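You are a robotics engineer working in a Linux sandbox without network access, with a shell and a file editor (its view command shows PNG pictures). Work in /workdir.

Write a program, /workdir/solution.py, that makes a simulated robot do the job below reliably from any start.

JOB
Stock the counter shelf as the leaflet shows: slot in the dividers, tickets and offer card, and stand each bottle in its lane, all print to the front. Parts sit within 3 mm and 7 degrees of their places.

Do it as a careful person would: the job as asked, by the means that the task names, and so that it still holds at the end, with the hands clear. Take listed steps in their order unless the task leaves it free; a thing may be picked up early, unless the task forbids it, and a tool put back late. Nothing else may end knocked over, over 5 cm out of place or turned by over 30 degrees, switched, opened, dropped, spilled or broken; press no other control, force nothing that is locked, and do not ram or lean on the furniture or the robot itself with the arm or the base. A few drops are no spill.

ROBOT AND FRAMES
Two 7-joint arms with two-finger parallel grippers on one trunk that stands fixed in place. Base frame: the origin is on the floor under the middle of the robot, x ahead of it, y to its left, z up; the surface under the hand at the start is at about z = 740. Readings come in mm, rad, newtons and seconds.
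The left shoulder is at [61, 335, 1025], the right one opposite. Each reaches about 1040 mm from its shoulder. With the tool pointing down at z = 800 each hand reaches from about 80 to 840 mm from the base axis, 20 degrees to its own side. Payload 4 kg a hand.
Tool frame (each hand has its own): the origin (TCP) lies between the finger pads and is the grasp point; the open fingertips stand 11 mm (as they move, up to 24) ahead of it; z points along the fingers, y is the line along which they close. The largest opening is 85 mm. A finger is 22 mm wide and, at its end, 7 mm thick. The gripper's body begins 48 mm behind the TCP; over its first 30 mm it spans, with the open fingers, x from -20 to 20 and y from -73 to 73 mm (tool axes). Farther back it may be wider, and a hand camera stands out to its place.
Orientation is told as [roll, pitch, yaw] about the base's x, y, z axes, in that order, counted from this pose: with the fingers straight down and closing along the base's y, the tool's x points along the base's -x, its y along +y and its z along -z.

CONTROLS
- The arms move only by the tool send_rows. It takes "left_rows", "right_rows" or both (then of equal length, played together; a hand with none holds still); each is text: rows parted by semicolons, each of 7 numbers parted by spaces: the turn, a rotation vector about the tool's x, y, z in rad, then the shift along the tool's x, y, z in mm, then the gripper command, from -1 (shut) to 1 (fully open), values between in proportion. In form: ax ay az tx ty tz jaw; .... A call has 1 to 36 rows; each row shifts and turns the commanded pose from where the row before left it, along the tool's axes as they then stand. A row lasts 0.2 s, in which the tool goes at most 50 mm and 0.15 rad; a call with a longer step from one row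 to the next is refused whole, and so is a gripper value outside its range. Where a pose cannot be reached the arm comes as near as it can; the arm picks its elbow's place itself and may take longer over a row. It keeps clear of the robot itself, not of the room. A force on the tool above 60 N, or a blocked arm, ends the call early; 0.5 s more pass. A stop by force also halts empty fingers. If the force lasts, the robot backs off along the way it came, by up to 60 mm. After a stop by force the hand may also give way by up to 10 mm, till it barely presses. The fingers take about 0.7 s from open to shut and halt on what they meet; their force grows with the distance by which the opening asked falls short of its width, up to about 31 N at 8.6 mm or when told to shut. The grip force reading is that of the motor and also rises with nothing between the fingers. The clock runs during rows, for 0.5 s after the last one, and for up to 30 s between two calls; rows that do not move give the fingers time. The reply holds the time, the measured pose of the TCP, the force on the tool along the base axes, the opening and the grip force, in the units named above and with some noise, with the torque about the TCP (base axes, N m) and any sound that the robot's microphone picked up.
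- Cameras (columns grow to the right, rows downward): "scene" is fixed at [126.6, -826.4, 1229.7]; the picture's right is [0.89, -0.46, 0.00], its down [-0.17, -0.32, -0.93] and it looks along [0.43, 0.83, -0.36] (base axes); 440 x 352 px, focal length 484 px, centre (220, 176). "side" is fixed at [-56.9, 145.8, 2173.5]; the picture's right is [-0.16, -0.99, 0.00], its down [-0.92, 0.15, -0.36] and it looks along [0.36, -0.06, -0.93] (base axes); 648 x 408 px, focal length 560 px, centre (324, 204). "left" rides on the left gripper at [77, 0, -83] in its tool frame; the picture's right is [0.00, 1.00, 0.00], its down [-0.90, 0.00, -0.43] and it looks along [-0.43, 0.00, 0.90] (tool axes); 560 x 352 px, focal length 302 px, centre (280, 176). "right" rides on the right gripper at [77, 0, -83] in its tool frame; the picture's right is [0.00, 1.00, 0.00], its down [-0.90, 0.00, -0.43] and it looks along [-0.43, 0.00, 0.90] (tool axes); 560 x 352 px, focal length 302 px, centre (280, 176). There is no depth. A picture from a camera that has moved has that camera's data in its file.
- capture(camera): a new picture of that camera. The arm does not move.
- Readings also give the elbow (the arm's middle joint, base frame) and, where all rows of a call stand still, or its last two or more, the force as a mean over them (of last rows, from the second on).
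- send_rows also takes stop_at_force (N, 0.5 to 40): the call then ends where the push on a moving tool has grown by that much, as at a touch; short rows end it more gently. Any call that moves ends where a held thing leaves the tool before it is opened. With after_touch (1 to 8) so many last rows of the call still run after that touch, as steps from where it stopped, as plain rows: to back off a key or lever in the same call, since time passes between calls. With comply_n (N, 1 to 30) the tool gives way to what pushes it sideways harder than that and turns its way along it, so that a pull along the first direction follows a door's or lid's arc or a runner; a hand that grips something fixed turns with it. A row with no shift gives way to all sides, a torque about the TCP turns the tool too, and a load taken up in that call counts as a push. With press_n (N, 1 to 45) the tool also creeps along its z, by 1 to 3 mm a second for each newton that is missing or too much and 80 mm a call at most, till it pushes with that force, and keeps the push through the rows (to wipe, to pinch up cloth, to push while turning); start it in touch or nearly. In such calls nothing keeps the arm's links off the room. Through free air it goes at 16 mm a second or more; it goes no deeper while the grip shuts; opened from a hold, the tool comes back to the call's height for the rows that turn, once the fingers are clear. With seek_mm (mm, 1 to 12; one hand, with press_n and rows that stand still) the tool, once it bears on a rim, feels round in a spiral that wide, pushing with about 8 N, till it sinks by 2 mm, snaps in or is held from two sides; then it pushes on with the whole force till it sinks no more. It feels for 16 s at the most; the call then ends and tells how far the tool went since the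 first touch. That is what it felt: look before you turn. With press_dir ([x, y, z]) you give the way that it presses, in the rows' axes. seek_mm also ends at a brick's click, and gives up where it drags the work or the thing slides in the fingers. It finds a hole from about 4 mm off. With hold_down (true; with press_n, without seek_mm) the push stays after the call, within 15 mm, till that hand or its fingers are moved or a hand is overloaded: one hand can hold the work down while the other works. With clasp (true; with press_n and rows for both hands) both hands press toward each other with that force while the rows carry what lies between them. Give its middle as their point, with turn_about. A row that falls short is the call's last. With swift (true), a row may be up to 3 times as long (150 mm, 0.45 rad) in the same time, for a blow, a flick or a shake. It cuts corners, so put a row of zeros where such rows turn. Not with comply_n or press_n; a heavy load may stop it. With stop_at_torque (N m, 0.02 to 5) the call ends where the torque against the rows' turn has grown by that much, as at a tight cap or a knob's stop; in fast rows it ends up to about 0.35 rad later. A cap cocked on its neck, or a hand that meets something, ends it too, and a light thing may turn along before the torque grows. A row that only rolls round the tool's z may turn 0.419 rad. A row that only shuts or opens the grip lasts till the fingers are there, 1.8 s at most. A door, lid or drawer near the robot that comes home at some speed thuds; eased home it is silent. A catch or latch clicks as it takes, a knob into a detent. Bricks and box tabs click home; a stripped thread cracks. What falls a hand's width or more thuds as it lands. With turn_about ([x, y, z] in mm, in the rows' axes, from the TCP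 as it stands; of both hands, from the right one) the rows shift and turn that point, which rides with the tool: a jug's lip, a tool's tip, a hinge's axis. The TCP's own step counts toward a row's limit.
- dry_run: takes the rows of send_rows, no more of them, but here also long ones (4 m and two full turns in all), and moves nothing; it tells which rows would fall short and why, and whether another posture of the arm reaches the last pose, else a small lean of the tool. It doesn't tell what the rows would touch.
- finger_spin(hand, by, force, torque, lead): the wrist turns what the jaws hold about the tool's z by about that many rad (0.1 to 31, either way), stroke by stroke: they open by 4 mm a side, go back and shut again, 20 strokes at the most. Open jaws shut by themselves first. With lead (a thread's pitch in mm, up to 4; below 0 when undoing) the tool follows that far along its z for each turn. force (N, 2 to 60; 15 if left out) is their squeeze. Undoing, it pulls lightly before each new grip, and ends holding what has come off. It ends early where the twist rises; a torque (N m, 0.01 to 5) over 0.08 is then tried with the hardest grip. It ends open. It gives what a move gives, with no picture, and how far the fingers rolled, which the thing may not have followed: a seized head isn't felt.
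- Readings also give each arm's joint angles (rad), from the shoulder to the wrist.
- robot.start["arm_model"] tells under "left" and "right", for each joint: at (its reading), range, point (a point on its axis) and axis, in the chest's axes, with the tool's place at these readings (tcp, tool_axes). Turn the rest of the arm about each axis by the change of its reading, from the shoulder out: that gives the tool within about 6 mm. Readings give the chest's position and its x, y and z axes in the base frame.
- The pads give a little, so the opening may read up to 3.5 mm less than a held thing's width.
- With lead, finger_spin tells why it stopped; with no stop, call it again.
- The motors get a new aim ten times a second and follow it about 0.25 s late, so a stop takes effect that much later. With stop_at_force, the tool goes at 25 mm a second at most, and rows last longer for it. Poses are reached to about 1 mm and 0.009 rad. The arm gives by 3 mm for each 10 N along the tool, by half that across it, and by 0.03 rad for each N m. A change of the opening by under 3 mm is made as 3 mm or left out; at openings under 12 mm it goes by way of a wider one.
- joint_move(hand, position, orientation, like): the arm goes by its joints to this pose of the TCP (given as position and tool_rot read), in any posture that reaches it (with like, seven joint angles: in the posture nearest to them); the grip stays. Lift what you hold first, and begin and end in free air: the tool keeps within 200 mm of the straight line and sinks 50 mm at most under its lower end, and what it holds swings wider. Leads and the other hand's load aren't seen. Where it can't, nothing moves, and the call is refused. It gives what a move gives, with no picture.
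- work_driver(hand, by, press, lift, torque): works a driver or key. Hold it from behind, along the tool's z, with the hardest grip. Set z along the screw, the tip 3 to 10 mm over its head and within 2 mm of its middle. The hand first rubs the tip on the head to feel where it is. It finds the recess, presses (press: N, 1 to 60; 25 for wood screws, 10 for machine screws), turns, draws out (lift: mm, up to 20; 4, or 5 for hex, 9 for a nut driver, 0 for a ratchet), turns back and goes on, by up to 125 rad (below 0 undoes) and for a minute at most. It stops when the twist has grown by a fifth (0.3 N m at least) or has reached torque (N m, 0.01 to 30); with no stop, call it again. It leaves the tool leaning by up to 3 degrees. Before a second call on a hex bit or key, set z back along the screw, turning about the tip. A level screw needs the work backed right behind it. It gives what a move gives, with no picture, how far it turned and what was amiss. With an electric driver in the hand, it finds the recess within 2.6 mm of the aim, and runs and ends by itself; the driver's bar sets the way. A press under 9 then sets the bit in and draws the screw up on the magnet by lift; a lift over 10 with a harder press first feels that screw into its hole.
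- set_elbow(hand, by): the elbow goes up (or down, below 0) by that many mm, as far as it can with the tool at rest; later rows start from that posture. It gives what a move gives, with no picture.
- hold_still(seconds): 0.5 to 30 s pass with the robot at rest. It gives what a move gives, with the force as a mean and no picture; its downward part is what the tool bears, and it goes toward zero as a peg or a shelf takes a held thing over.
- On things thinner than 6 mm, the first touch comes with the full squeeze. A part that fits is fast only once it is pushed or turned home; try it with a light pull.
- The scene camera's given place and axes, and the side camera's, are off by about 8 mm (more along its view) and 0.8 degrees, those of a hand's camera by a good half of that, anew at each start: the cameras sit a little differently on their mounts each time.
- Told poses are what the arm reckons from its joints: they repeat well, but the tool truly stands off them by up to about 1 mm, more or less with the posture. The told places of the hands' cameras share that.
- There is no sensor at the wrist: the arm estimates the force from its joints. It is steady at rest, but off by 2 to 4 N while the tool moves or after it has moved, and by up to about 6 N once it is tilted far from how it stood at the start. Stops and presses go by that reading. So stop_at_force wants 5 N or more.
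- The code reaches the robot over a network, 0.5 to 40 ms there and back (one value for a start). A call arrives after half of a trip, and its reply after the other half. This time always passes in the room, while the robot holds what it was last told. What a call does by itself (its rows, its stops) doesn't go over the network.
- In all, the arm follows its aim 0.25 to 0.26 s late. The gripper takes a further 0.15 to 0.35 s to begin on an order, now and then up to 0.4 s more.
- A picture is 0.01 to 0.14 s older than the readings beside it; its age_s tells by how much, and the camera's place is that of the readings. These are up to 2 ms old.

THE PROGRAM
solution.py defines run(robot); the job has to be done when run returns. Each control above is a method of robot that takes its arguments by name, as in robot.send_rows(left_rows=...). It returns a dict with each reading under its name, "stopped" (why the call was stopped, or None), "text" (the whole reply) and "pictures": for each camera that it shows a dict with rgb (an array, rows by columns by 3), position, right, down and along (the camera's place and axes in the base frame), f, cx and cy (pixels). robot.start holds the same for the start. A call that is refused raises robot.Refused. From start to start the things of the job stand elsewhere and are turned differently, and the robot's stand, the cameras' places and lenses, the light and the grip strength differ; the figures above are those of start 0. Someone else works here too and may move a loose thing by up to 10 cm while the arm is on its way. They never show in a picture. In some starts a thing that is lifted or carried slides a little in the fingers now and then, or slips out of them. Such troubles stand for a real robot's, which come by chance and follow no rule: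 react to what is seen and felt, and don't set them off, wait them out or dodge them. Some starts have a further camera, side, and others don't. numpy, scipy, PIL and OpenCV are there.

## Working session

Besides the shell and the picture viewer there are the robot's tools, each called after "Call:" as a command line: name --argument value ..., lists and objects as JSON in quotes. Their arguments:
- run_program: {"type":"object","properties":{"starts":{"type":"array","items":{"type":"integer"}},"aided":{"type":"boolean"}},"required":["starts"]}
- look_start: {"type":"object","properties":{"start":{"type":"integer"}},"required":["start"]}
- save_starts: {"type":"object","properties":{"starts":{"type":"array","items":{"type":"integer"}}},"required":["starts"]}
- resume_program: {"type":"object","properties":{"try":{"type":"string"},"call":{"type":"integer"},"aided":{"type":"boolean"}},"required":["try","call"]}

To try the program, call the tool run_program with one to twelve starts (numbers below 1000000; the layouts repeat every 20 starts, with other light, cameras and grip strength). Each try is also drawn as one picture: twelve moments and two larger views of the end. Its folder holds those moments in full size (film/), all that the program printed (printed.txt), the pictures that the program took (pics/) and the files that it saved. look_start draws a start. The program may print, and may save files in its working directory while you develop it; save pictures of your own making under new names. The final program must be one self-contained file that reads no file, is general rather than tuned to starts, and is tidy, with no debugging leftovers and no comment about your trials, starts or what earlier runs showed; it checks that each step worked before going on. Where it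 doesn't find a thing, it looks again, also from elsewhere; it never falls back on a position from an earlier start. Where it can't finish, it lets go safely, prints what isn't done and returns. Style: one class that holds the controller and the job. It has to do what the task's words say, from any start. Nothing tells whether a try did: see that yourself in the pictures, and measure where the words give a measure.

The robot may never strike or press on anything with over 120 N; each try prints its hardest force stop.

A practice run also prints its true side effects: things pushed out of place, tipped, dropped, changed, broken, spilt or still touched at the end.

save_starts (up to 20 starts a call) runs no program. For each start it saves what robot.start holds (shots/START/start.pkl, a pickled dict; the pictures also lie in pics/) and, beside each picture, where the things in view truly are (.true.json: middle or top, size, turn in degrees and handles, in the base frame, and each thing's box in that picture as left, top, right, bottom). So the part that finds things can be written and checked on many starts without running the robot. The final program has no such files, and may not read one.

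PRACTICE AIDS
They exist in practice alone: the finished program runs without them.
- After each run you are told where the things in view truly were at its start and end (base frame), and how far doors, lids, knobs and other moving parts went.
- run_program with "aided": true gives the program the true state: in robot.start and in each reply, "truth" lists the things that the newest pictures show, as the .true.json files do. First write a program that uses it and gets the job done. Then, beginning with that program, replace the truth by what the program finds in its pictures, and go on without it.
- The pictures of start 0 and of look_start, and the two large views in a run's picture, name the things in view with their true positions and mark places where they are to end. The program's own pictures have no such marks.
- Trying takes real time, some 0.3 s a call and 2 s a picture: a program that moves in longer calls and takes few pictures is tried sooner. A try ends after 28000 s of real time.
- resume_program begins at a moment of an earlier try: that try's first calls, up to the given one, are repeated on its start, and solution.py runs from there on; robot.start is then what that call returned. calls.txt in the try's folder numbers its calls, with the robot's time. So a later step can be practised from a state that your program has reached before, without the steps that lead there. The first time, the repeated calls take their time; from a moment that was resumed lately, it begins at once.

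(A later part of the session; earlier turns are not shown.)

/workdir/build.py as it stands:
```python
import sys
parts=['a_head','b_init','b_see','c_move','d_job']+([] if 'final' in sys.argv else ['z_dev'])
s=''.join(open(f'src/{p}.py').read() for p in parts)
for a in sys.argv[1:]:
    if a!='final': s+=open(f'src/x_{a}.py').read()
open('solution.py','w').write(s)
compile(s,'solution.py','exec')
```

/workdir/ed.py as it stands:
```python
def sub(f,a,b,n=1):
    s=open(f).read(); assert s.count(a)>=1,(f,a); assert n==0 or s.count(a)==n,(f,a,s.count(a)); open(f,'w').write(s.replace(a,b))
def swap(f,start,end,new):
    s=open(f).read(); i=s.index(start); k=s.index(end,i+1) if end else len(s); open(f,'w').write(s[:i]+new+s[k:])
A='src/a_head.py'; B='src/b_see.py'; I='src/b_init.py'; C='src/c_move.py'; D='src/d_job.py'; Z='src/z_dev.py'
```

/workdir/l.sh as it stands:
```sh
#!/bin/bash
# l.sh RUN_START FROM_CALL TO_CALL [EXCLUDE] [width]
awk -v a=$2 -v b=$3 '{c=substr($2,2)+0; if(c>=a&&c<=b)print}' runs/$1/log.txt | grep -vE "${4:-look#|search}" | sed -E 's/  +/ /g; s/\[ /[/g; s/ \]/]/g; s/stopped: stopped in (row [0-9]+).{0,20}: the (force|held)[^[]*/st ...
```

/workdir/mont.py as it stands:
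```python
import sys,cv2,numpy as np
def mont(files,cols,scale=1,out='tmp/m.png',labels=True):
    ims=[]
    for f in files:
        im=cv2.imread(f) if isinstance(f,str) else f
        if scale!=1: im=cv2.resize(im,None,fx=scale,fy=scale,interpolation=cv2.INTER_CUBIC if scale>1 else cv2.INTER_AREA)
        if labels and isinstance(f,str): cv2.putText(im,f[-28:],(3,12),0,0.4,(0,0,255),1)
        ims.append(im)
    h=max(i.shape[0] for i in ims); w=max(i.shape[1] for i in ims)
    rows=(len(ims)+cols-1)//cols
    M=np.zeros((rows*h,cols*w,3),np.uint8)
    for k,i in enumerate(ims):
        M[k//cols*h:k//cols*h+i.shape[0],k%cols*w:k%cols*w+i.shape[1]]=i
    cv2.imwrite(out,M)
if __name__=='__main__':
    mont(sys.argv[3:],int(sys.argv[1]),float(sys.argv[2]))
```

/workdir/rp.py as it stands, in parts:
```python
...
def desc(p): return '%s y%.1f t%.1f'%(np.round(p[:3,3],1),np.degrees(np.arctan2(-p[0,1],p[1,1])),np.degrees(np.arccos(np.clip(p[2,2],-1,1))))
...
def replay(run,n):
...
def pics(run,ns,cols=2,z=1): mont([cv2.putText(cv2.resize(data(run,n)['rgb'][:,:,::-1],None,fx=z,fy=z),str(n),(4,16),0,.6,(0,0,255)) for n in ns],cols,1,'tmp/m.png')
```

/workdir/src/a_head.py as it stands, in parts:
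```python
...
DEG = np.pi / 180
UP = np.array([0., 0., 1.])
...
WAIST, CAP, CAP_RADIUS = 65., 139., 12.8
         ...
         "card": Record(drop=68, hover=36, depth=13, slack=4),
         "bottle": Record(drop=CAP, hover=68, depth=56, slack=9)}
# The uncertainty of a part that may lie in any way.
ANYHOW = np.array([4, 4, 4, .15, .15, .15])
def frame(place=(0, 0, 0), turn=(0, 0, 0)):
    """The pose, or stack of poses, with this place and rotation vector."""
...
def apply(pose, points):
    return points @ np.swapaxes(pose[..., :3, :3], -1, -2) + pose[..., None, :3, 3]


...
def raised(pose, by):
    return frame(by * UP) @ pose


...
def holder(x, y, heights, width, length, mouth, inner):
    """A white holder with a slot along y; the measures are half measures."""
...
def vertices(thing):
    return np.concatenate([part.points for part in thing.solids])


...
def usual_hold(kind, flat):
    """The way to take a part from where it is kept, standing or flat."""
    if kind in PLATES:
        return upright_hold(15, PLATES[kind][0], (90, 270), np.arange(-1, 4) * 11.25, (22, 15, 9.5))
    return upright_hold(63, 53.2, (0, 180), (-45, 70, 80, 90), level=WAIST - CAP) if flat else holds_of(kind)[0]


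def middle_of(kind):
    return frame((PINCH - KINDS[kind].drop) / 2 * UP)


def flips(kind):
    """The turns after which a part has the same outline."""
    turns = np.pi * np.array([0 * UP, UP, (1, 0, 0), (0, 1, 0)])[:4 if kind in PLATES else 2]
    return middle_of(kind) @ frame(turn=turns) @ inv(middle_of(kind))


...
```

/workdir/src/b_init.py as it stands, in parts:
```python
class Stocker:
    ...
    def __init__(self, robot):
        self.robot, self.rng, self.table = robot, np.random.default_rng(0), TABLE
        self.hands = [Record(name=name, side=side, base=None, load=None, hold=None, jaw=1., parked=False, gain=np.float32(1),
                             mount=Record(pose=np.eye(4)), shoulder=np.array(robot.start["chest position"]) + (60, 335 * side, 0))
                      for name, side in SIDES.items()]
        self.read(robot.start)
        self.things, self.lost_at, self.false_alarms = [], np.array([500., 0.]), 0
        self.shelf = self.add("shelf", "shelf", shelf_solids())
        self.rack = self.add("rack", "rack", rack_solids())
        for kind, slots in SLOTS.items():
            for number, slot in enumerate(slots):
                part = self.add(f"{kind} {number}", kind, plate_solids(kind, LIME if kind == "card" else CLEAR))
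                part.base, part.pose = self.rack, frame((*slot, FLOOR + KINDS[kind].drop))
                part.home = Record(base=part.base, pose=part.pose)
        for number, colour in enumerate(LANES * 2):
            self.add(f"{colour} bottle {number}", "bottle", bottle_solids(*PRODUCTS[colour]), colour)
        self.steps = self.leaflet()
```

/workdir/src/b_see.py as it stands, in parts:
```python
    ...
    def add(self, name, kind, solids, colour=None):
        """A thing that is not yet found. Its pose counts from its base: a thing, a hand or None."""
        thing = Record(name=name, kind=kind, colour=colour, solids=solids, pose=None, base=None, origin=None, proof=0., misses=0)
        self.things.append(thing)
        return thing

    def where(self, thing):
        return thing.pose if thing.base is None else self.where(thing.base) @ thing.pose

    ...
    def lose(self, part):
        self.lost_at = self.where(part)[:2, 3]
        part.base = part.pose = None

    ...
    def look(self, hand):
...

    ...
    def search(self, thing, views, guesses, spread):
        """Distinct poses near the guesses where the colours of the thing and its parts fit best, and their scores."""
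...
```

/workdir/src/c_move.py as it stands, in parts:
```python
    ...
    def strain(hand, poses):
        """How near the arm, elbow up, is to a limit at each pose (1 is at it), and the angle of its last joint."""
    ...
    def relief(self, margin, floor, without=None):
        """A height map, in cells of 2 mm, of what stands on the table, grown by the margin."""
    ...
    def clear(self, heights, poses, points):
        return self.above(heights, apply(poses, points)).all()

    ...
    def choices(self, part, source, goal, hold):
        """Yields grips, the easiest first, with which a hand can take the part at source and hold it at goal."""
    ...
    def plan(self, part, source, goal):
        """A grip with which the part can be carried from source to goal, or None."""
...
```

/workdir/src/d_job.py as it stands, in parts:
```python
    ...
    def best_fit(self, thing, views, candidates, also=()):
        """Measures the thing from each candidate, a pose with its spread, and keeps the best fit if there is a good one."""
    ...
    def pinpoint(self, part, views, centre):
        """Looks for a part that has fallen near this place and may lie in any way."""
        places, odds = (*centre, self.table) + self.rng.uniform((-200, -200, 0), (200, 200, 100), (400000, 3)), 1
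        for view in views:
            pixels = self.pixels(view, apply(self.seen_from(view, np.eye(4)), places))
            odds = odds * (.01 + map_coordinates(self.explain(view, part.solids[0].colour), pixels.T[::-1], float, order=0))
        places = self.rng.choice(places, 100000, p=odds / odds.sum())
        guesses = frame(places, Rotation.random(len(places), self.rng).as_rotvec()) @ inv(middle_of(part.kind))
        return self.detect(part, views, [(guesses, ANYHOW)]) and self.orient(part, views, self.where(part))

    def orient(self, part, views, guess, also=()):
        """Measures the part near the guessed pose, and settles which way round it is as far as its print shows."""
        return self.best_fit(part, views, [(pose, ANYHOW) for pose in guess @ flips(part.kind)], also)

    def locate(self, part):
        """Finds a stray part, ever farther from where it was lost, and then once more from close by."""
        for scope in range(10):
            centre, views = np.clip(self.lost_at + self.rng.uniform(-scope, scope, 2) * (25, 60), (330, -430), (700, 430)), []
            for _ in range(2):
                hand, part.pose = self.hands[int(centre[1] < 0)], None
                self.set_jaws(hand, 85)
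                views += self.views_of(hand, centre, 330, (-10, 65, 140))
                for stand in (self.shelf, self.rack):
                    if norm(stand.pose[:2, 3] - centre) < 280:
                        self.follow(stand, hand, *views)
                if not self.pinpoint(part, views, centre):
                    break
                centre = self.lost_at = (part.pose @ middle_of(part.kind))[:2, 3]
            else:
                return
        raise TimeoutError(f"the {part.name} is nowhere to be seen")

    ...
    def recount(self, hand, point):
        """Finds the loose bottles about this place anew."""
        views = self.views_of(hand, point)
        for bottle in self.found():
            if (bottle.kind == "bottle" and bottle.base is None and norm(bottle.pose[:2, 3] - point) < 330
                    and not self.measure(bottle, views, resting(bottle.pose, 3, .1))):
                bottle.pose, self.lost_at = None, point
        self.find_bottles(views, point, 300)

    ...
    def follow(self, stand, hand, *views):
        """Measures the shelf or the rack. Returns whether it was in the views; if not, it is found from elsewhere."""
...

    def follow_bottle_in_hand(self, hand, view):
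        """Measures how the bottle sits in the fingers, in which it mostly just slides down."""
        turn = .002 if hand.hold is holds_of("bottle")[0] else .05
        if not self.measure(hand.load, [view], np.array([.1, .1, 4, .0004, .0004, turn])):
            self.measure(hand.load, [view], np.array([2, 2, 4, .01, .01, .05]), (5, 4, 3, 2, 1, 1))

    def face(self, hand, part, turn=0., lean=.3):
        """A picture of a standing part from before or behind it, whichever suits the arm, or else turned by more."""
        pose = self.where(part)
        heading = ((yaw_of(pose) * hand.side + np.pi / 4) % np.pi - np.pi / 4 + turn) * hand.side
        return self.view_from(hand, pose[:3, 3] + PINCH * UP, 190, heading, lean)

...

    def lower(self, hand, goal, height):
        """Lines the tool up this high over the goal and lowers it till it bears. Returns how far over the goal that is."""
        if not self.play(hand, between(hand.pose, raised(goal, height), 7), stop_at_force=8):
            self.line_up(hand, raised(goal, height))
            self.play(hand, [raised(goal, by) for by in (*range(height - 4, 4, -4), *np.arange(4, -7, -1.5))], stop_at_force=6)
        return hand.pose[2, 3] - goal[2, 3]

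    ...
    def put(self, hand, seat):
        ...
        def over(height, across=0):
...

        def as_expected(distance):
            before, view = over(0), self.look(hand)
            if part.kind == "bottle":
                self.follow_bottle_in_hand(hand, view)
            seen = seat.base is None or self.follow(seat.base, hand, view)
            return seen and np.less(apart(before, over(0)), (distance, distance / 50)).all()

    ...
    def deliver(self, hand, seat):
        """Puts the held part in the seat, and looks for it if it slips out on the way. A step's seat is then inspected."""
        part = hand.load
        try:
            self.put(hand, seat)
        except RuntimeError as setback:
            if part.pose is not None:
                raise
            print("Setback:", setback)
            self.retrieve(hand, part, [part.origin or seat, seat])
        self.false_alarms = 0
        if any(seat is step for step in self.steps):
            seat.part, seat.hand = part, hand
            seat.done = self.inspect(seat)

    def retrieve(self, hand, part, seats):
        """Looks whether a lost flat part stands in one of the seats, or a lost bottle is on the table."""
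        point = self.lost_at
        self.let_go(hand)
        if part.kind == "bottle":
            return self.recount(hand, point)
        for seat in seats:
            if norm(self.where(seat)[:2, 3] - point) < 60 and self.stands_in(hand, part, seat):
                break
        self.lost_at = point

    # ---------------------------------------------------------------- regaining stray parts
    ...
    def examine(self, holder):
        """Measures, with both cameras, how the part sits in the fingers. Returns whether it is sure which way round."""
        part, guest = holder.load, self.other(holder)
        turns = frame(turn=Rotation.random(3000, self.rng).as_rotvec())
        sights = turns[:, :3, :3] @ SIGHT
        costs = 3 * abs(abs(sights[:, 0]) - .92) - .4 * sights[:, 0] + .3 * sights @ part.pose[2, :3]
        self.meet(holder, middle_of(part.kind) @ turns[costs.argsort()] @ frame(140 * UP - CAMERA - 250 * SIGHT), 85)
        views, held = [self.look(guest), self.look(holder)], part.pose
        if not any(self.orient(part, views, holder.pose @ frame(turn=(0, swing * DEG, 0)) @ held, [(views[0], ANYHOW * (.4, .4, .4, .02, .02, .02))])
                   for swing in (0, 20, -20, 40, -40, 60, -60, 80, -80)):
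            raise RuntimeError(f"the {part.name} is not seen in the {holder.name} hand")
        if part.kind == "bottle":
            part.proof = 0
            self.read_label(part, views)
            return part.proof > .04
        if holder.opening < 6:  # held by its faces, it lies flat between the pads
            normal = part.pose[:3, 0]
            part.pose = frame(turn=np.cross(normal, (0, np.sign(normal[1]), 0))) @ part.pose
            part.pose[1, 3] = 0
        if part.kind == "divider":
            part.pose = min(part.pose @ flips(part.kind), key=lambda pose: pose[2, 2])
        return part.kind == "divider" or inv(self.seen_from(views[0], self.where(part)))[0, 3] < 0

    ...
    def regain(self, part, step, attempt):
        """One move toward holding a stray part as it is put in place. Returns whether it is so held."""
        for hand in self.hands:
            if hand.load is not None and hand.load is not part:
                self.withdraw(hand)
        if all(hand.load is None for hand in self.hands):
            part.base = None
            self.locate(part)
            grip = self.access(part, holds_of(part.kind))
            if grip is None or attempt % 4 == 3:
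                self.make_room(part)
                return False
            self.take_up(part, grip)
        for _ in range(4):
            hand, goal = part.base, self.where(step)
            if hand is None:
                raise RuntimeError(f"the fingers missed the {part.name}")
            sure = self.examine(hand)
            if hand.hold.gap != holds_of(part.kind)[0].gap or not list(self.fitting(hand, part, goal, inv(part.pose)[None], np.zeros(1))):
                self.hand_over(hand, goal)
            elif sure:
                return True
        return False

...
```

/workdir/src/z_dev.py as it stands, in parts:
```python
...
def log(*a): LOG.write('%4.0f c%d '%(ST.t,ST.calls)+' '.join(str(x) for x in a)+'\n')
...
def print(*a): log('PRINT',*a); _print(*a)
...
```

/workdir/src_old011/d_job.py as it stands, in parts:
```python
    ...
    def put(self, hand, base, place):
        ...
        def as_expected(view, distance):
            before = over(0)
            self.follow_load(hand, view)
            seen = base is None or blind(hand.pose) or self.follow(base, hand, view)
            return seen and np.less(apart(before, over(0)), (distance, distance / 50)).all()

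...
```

```bash
cd /workdir && ./l.sh 031_start57 657 720 "xxx" 150 | head -60; export OMP_NUM_THREADS=1; python - <<'E'
from rp import *
import re
ns=[int(re.search(r'look#(\d+)',l)[1]) for l in open('runs/031_start57/log.txt') if 'look#' in l and int(l.split()[1][1:])>657]
pics('031_start57',[11,12]+ns[:7],3)
E
```

```text
c657 look#95 left [436.5 -53.5 985.8] y7.9 t0.1 w 40.8 q567 [0.1 1.3 2.1] model -2.0 s0.31
c657 fit shelf 1498/2254 b0.63 d [-0.8 -0.5 0.1] [0. 0. -0.2] Terr [-0.9 -0. 0.5] -0 tt0
c657 fit red bottle 3 170/256 b0.65 d [-0.5 -1. 0.] [0. 0. -0.1]
c657 INSPECT red bottle 3 True [-0.5 -1. 0.] [0. 0. -0.1] real 4104 cpu 163
c661 look#96 left [267.1 4.7 956.3] y13.1 t0.4 w 85.0 q567 [0.1 1. 1.8] model -1.7 s0.04
c664 look#97 left [328. -46.3 955.2] y88.1 t0.4 w 85.0 q567 [0. 1.1 0.7] model -0.4 s0.00
c667 look#98 left [391.5 -0.1 955.5] y163.2 t0.3 w 85.0 q567 [-0.2 1.1 -0.3] model 0.7 s0.00
c667 fit shelf 2901/4571 b0.57 d [1.1 0.2 -0.] [0. 0. 0.] [477.1 80.1 740.3] y-7.0 t0.0 Terr [0.1 0. 0.3] -0 tt0
c667 fit rack 3242/3954 b0.46 d [-0.5 -2.1 -0.3] [0. -0. 0.] [304.1 84.8 740.] y1.8 t0.0 
c667 search red bottle 9 [8. 5. 5.] [520.5 -88.2 755.2] y88.1 t96.7
c667 fit red bottle 9 14/30 b0.20 d [0.2 0.9 -3.8] [2.7 3.5 0.2] [520.5 -84.4 756.5] y91.6 t96.0
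c667 fit red bottle 9 33/92 b0.26 d [-0.5 4. -5.4] [0.5 -3.6 3.7] [475.6 -89.2 807.5] y74.4 t86.6
c670 look#99 left [275. 38.4 955.6] y32.2 t0.2 w 85.0 q567 [0.1 1. 1.6] model -1.4 s0.00
c673 look#100 left [349.5 10.9 955.1] y107.3 t0.1 w 85.0 q567 [-0. 1.1 0.5] model -0.2 s0.00
c676 look#101 left [394.5 75.3 955.5] y-178.1 t0.1 w 85.0 q567 [-0.2 1.1 -0.5] model 0.9 s0.00
c676 fit shelf 3601/5098 b0.65 d [0. 0. 0.2] [0. 0. -0.] [477.2 80.1 740.6] y-7.1 t0.0 Terr [0.2 0.1 0.6] -0 tt0
c676 fit rack 3448/4001 b0.61 d [0.2 0.1 -0.2] [0. -0. -0.] [304.4 84.9 740.2] y1.8 t0.0 
c676 search red bottle 9 [12. 6. 4.] [380.5 257.4 836.5] y143.9 t73.6
c684 look#102 right [268.2 -59.4 955.6] y-17.1 t0.2 w 85.0 q567 [0.4 1.1 1.5] model 1.7 s0.04
c687 look#103 right [332.1 -14.9 955.] y-91.8 t0.0 w 85.0 q567 [0.3 1.1 0.4] model 0.4 s0.00
c690 look#104 right [392.6 -64.3 955.3] y-167.0 t0.2 w 85.0 q567 [0.1 1.1 -0.6] model -0.7 s0.00
c690 fit shelf 2594/3506 b0.66 d [0.3 0.5 -0.4] [0. -0. 0.1] [477.6 80.6 740.] y-6.9 t0.0 Terr [0.6 0.6 -0.] 0 tt0
c690 fit rack 2077/2388 b0.64 d [0.3 0.4 -0.6] [0. -0. 0.] [304.7 85.3 739.8] y1.8 t0.0 
c690 search red bottle 9 [4. 4. 2.] [482.2 -98.4 752.] y56.4 t113.4
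c690 fit red bottle 9 8/12 b0.64 d [-1.5 1.5 -5.2] [9.8 -3.2 -1.2] [511.6 43.7 824.9] y-21.3 t144.0
c693 look#105 right [280.9 -83.7 955.1] y-40.4 t0.1 w 85.0 q567 [0.3 1. 1.3] model 1.3 s0.00
c696 look#106 right [356.9 -67.6 955.2] y-115.0 t0.3 w 85.0 q567 [0.2 1.1 0.2] model 0.1 s0.00
c699 look#107 right [393.6 -137.6 955.6] y169.9 t0.2 w 85.0 q567 [0.1 1. -0.8] model -1.0 s0.00
c699 fit shelf 2005/2697 b0.71 d [-0.2 0.2 -0.4] [0. 0. -0.] [477.4 80.9 739.9] y-7.0 t0.0 Terr [0.4 0.8 -0.1] 0 tt0
c699 fit rack 1616/1812 b0.57 d [-0.2 0.1 -0.4] [0. -0. -0.] [304.5 85.4 740.] y1.8 t0.0 
c699 search red bottle 9 [4. 3. 2.] [494.8 2. 767.] y6.7 t136.6
c699 fit red bottle 9 6/6 b1.00 d [0.1 0.3 -0.] [0.9 -0.4 -1.1] [494.7 2.3 766.9] y8.3 t136.3
c699 fit red bottle 9 6/8 b0.57 d [-0.6 0.7 0.1] [3.6 2.6 -0.1] [483.8 -5.9 908.8] y-46.6 t30.9
c703 look#108 right [271.4 -141.7 955.5] y-25.7 t0.0 w 85.0 q567 [0.1 1. 1.9] model 1.7 s0.05
c706 look#109 right [341.6 -107.3 955.2] y-100.3 t0.3 w 85.0 q567 [0.2 1. 0.6] model 0.4 s0.00
c709 look#110 right [394.4 -165.2 955.6] y-175.2 t0.3 w 85.0 q567 [0.1 1. -0.4] model -0.6 s0.00
c709 fit rack 1178/1374 b0.47 d [-0.2 -0.1 -0.4] [0. -0. 0.] [304.4 85.2 740.] y1.8 t0.0 
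c709 search red bottle 9 [6. 4. 4.] [463.7 -103.6 752.] y86.3 t114.5
c712 look#111 right [271.6 -5.8 955.5] y-23.8 t0.3 w 85.0 q567 [0.4 1.1 1.4] model 1.5 s0.00
c715 look#112 right [338.5 32.8 955.1] y-98.5 t0.3 w 85.0 q567 [0.2 1.1 0.3] model 0.3 s0.00
c718 look#113 right [394.1 -25.1 955.5] y-173.7 t0.2 w 85.0 q567 [0.1 1.1 -0.7] model -0.9 s0.00
c718 fit shelf 3144/4194 b0.69 d [0.2 -0.4 -0.3] [0. -0. 0.1] [477.6 80.4 740.1] y-6.9 t0.0 Terr [0.6 0.4 0.1] 0 tt0
c718 fit rack 2558/2927 b0.68 d [0.4 -0.1 -0.6] [0. -0. -0.] [304.8 85.1 739.7] y1.8 t0.0 
c718 search red bottle 9 [3. 2. 2.] [492.5 -94.8 798.3] y89.8 t69.1
c718 fit red bottle 9 19/41 b0.30 d [6.3 -2.4 0.5] [-6.9 2.1 0.5] [490.6 54.1 857.8] y118.8 t63.5
```

View /workdir/tmp/m.png

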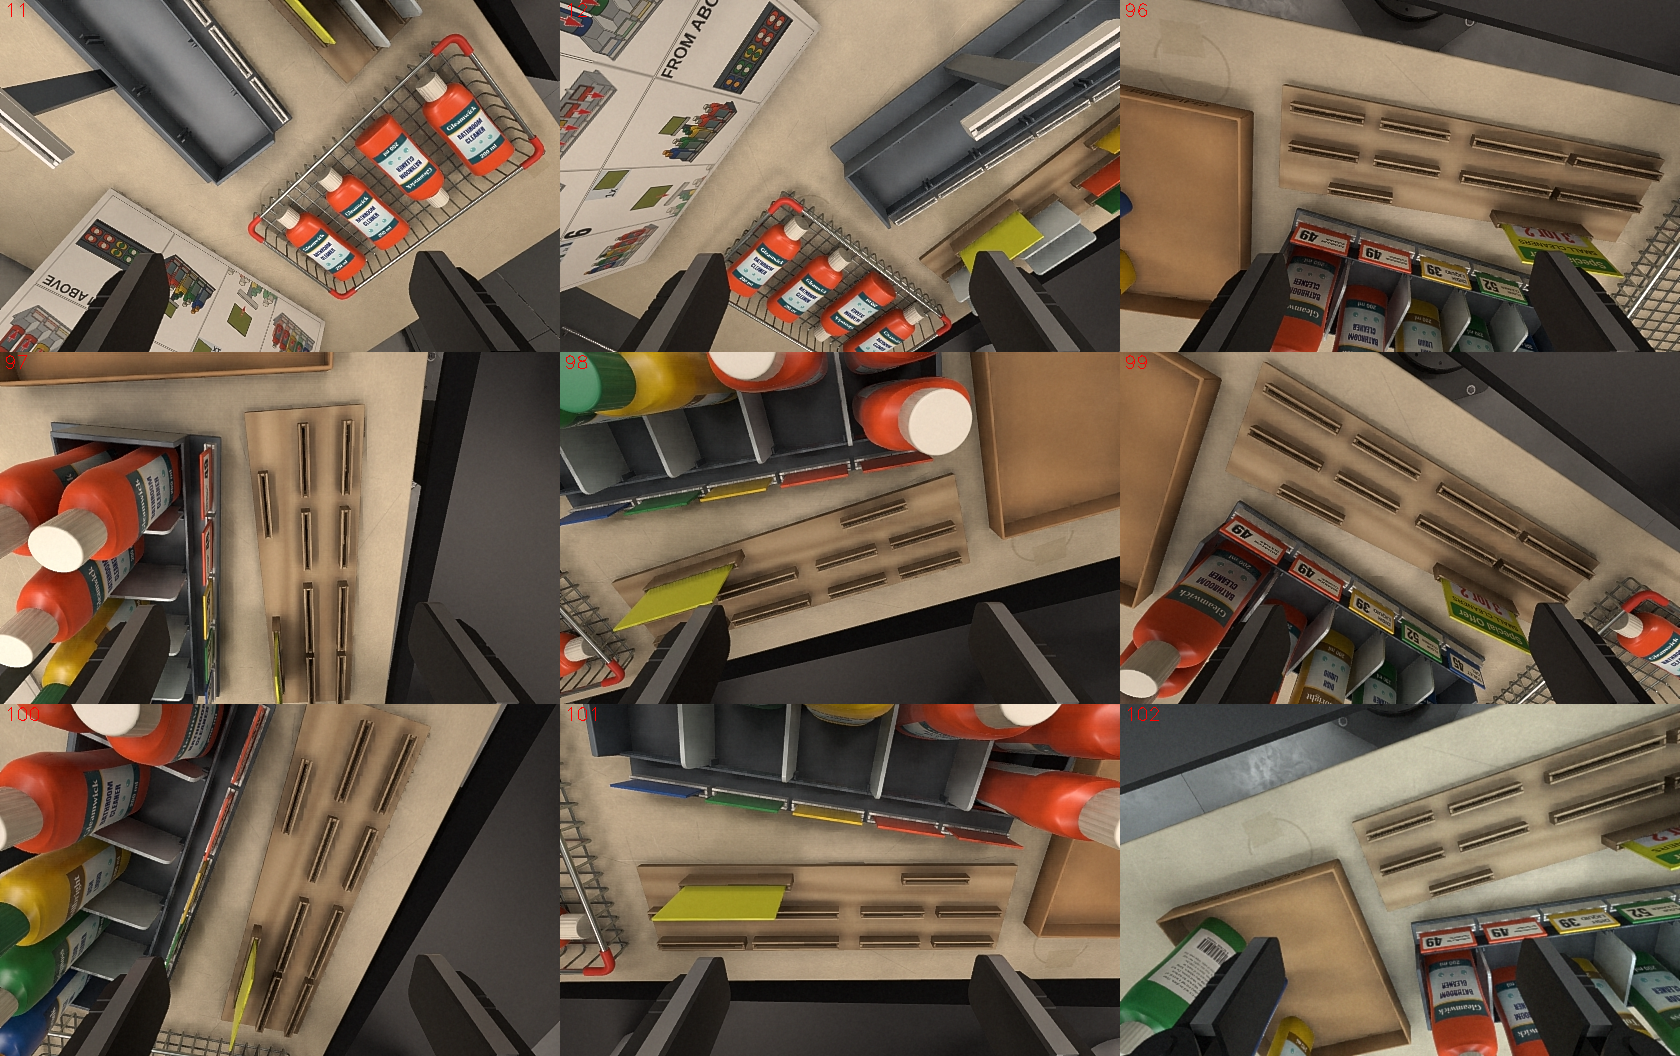

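```bash
cd /workdir && export OMP_NUM_THREADS=1; cat > t34.py <<'E'
from rp import *
e,v=replay('031_start57',95); b=e.by['red bottle 9']; print(desc(b.pose))
st=e.steps[15]; goal=e.where(st); source=b.pose; heights=e.relief(2,0,b)
corners = apply(source, vertices(b))
hold=usual_hold('bottle',True)
for h in e.hands[:1]: print('src',e.strain(h,source@hold.poses)[0], e.strain(h,raised(source,179)@hold.poses)[0])
for k in range(18):
    seat=frame((*corners[:, :2].mean(0), corners[:, 2].min() + CAP), k * 20 * DEG * UP)
    print(k,e.clear(heights, raised(seat,3), vertices(b)),bool(e.plan(b,seat,goal)),len(list(e.choices(b,source,seat,hold))),bool(e.plan(b,source,seat)),e.strain(e.hands[0],seat@hold.poses)[0][5:],(seat@hold.poses)[5,:3,2])
E
python t34.py
```

```text
[281.7 348.1 760.1] y-88.2 t89.9
src [0.89 2.4  2.66 2.64 1.47 1.41 1.38 1.22] [0.88 1.96 2.11 2.07 1.27 0.35 0.23 0.07]
0 True True 0 False [2.33 2.32 2.36] [ 0.94 -0.   -0.34]
1 True True 0 False [2.64 2.16 2.19] [ 0.88  0.32 -0.34]
2 True True 0 False [2.22 1.7  1.73] [ 0.72  0.6  -0.34]
3 True True 0 False [1.4  0.99 1.01] [ 0.47  0.81 -0.34]
4 True True 0 False [0.81 0.8  0.79] [ 0.16  0.93 -0.34]
5 True True 0 False [0.95 0.94 0.92] [-0.16  0.93 -0.34]
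6 True True 0 False [1.03 1.02 1.  ] [-0.47  0.81 -0.34]
7 True True 0 False [1.06 1.05 1.04] [-0.72  0.6  -0.34]
8 True True 0 False [1.05 1.05 1.04] [-0.88  0.32 -0.34]
9 True True 0 False [1.01 1.01 1.02] [-0.94  0.   -0.34]
10 True True 0 False [0.96 0.96 1.02] [-0.88 -0.32 -0.34]
11 True True 0 False [0.91 0.92 0.92] [-0.72 -0.6  -0.34]
12 True True 0 False [0.88 0.89 0.9 ] [-0.47 -0.81 -0.34]
13 True True 0 False [0.87 0.89 0.9 ] [-0.16 -0.93 -0.34]
14 True True 0 False [0.9  0.93 0.95] [ 0.16 -0.93 -0.34]
15 True True 0 False [0.99 1.02 1.05] [ 0.47 -0.81 -0.34]
16 True True 0 False [1.6  1.7  1.73] [ 0.72 -0.6  -0.34]
17 True True 0 False [2.04 2.16 2.19] [ 0.88 -0.32 -0.34]
```

```bash
cd /workdir && cp -r src src_old032 && cat > /tmp/e.py <<'E'
from ed import *
sub(A,'hover=68, depth=56, slack=9)','hover=68, depth=56, slack=15)')
sub(I,'self.things, self.lost_at, self.false_alarms = [], np.array([500., 0.]), 0','self.things, self.false_alarms = [], 0')
sub(B,'''        thing = Record(name=name, kind=kind, colour=colour, solids=solids, pose=None, base=None, origin=None, proof=0., misses=0)
''','''        thing = Record(name=name, kind=kind, colour=colour, solids=solids, pose=None, base=None,
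                       origin=None, lost_at=np.array([500., 0.]), proof=0., misses=0)
''')
sub(B,'''        self.lost_at = self.where(part)[:2, 3]
''','''        if part.pose is not None:
            part.lost_at = (self.where(part) @ middle_of(part.kind))[:2, 3]
''')
sub(D,'''from close by."""
        for scope in range(10):
            centre, views = np.clip(self.lost_at +''','''from close by."""
        self.lose(part)
        for scope in range(10):
            centre, views = np.clip(part.lost_at +''')
sub(D,'centre = self.lost_at = (part','centre = part.lost_at = (part')
sub(D,'bottle.pose, self.lost_at = None, point','bottle.pose, bottle.lost_at = None, point')
sub(D,'point = self.lost_at\n','point = part.lost_at\n')
sub(D,'        self.lost_at = point\n','        part.lost_at = point\n')
sub(D,'''            part.base = None
            self.locate(part)''','''            self.locate(part)''')
swap(D,'    def follow_bottle_in_hand','    def face(','')
sub(D,'''            before, view = over(0), self.look(hand)
            if part.kind == "bottle":
                self.follow_bottle_in_hand(hand, view)
            seen = seat.base is None or self.follow(seat.base, hand, view)
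''','''            before = over(0)
            seen = seat.base is None or self.follow(seat.base, hand, self.look(hand))
''')
sub(D,'''    def orient(self, part, views, guess, also=()):
        """Measures the part near the guessed pose, and settles which way round it is as far as its print shows."""
        return self.best_fit(part, views, [(pose, ANYHOW) for pose in guess @ flips(part.kind)], also)''','''    def orient(self, part, views, guesses, also=()):
        """Measures the part near the guessed poses, and settles which way round it is as far as its print shows."""
        return self.best_fit(part, views, [(guess @ flip, ANYHOW) for guess in guesses for flip in flips(part.kind)], also)''')
sub(D,'self.orient(part, views, self.where(part))','self.orient(part, views, [part.pose])')
sub(D,'''        if not any(self.orient(part, views, holder.pose @ frame(turn=(0, swing * DEG, 0)) @ held, [(views[0], ANYHOW * (.4, .4, .4, .02, .02, .02))])
''','''        doubt = [(views[0], ANYHOW * (.4, .4, .4, .02, .02, .02))]
        if not any(self.orient(part, views, holder.pose @ frame(np.outer((0, 12), UP), (0, swing * DEG, 0)) @ held, doubt)
''')
swap(Z,'    def follow_bottle_in_hand','    def lower','')
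E
PYTHONPATH=. python /tmp/e.py && grep -n "lost_at\|orient(" src/[a-dz]*.py src/x_drop.py src/x_reds.py src/x_plates.py | cut -c1-170; python build.py; cat src/x_drop.py src/x_plates.py src/x_reds.py
```

```text
src/b_see.py:6:                       origin=None, lost_at=np.array([500., 0.]), proof=0., misses=0)
src/b_see.py:19:            part.lost_at = (self.where(part) @ middle_of(part.kind))[:2, 3]
src/d_job.py:54:        return self.detect(part, views, [(guesses, ANYHOW)]) and self.orient(part, views, [part.pose])
src/d_job.py:56:    def orient(self, part, views, guesses, also=()):
src/d_job.py:64:            centre, views = np.clip(part.lost_at + self.rng.uniform(-scope, scope, 2) * (25, 60), (330, -430), (700, 430)), []
src/d_job.py:74:                centre = part.lost_at = (part.pose @ middle_of(part.kind))[:2, 3]
src/d_job.py:123:                bottle.pose, bottle.lost_at = None, point
src/d_job.py:343:        point = part.lost_at
src/d_job.py:350:        part.lost_at = point
src/d_job.py:435:        if not any(self.orient(part, views, holder.pose @ frame(np.outer((0, 12), UP), (0, swing * DEG, 0)) @ held, doubt)

DR=Record(arm=False,rng=np.random.default_rng(int(time.time())))
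_move=Dev.move; _pick=Dev.pick; _adv=Dev.advance
def pick(s,part,grip):
    _pick(s,part,grip); DR.arm=not hasattr(part,'dropped') and DR.rng.random()<{'divider':.55,'ticket':.7,'card':1,'bottle':.3}[part.kind]
def move(s,hand,poses):
    if not (DR.arm and hand.load and len(poses)>12): return _move(s,hand,poses)
    DR.arm=False; hand.load.dropped=1; k=DR.rng.integers(2,min(len(poses),32)); poses=np.array([*poses,*[poses[-1]]*4])[:k+4]; a=s.rows(hand,poses); hand.jaw=hand.hold.gap/42.5-1
    s.read(s.robot.send_rows(**{hand.name+'_rows':';'.join(a[:k]+s.rows(hand,poses)[k:])})); log('DROP',hand.load.name,k,desc(poses[k+1]))
    s.lose(hand.load); hand.load=None; raise RuntimeError('dropped')
Dev.pick=pick; Dev.move=move

Dev.leaflet=lambda e:[s for s in Stocker.leaflet(e) if s.kind!='bottle']
Dev.review=lambda *a:True

_leaf=Stocker.leaflet
Stocker.leaflet=lambda e:[s for s in _leaf(e) if s.kind=='bottle' and s.colour=='red' or s.kind=='card']
```

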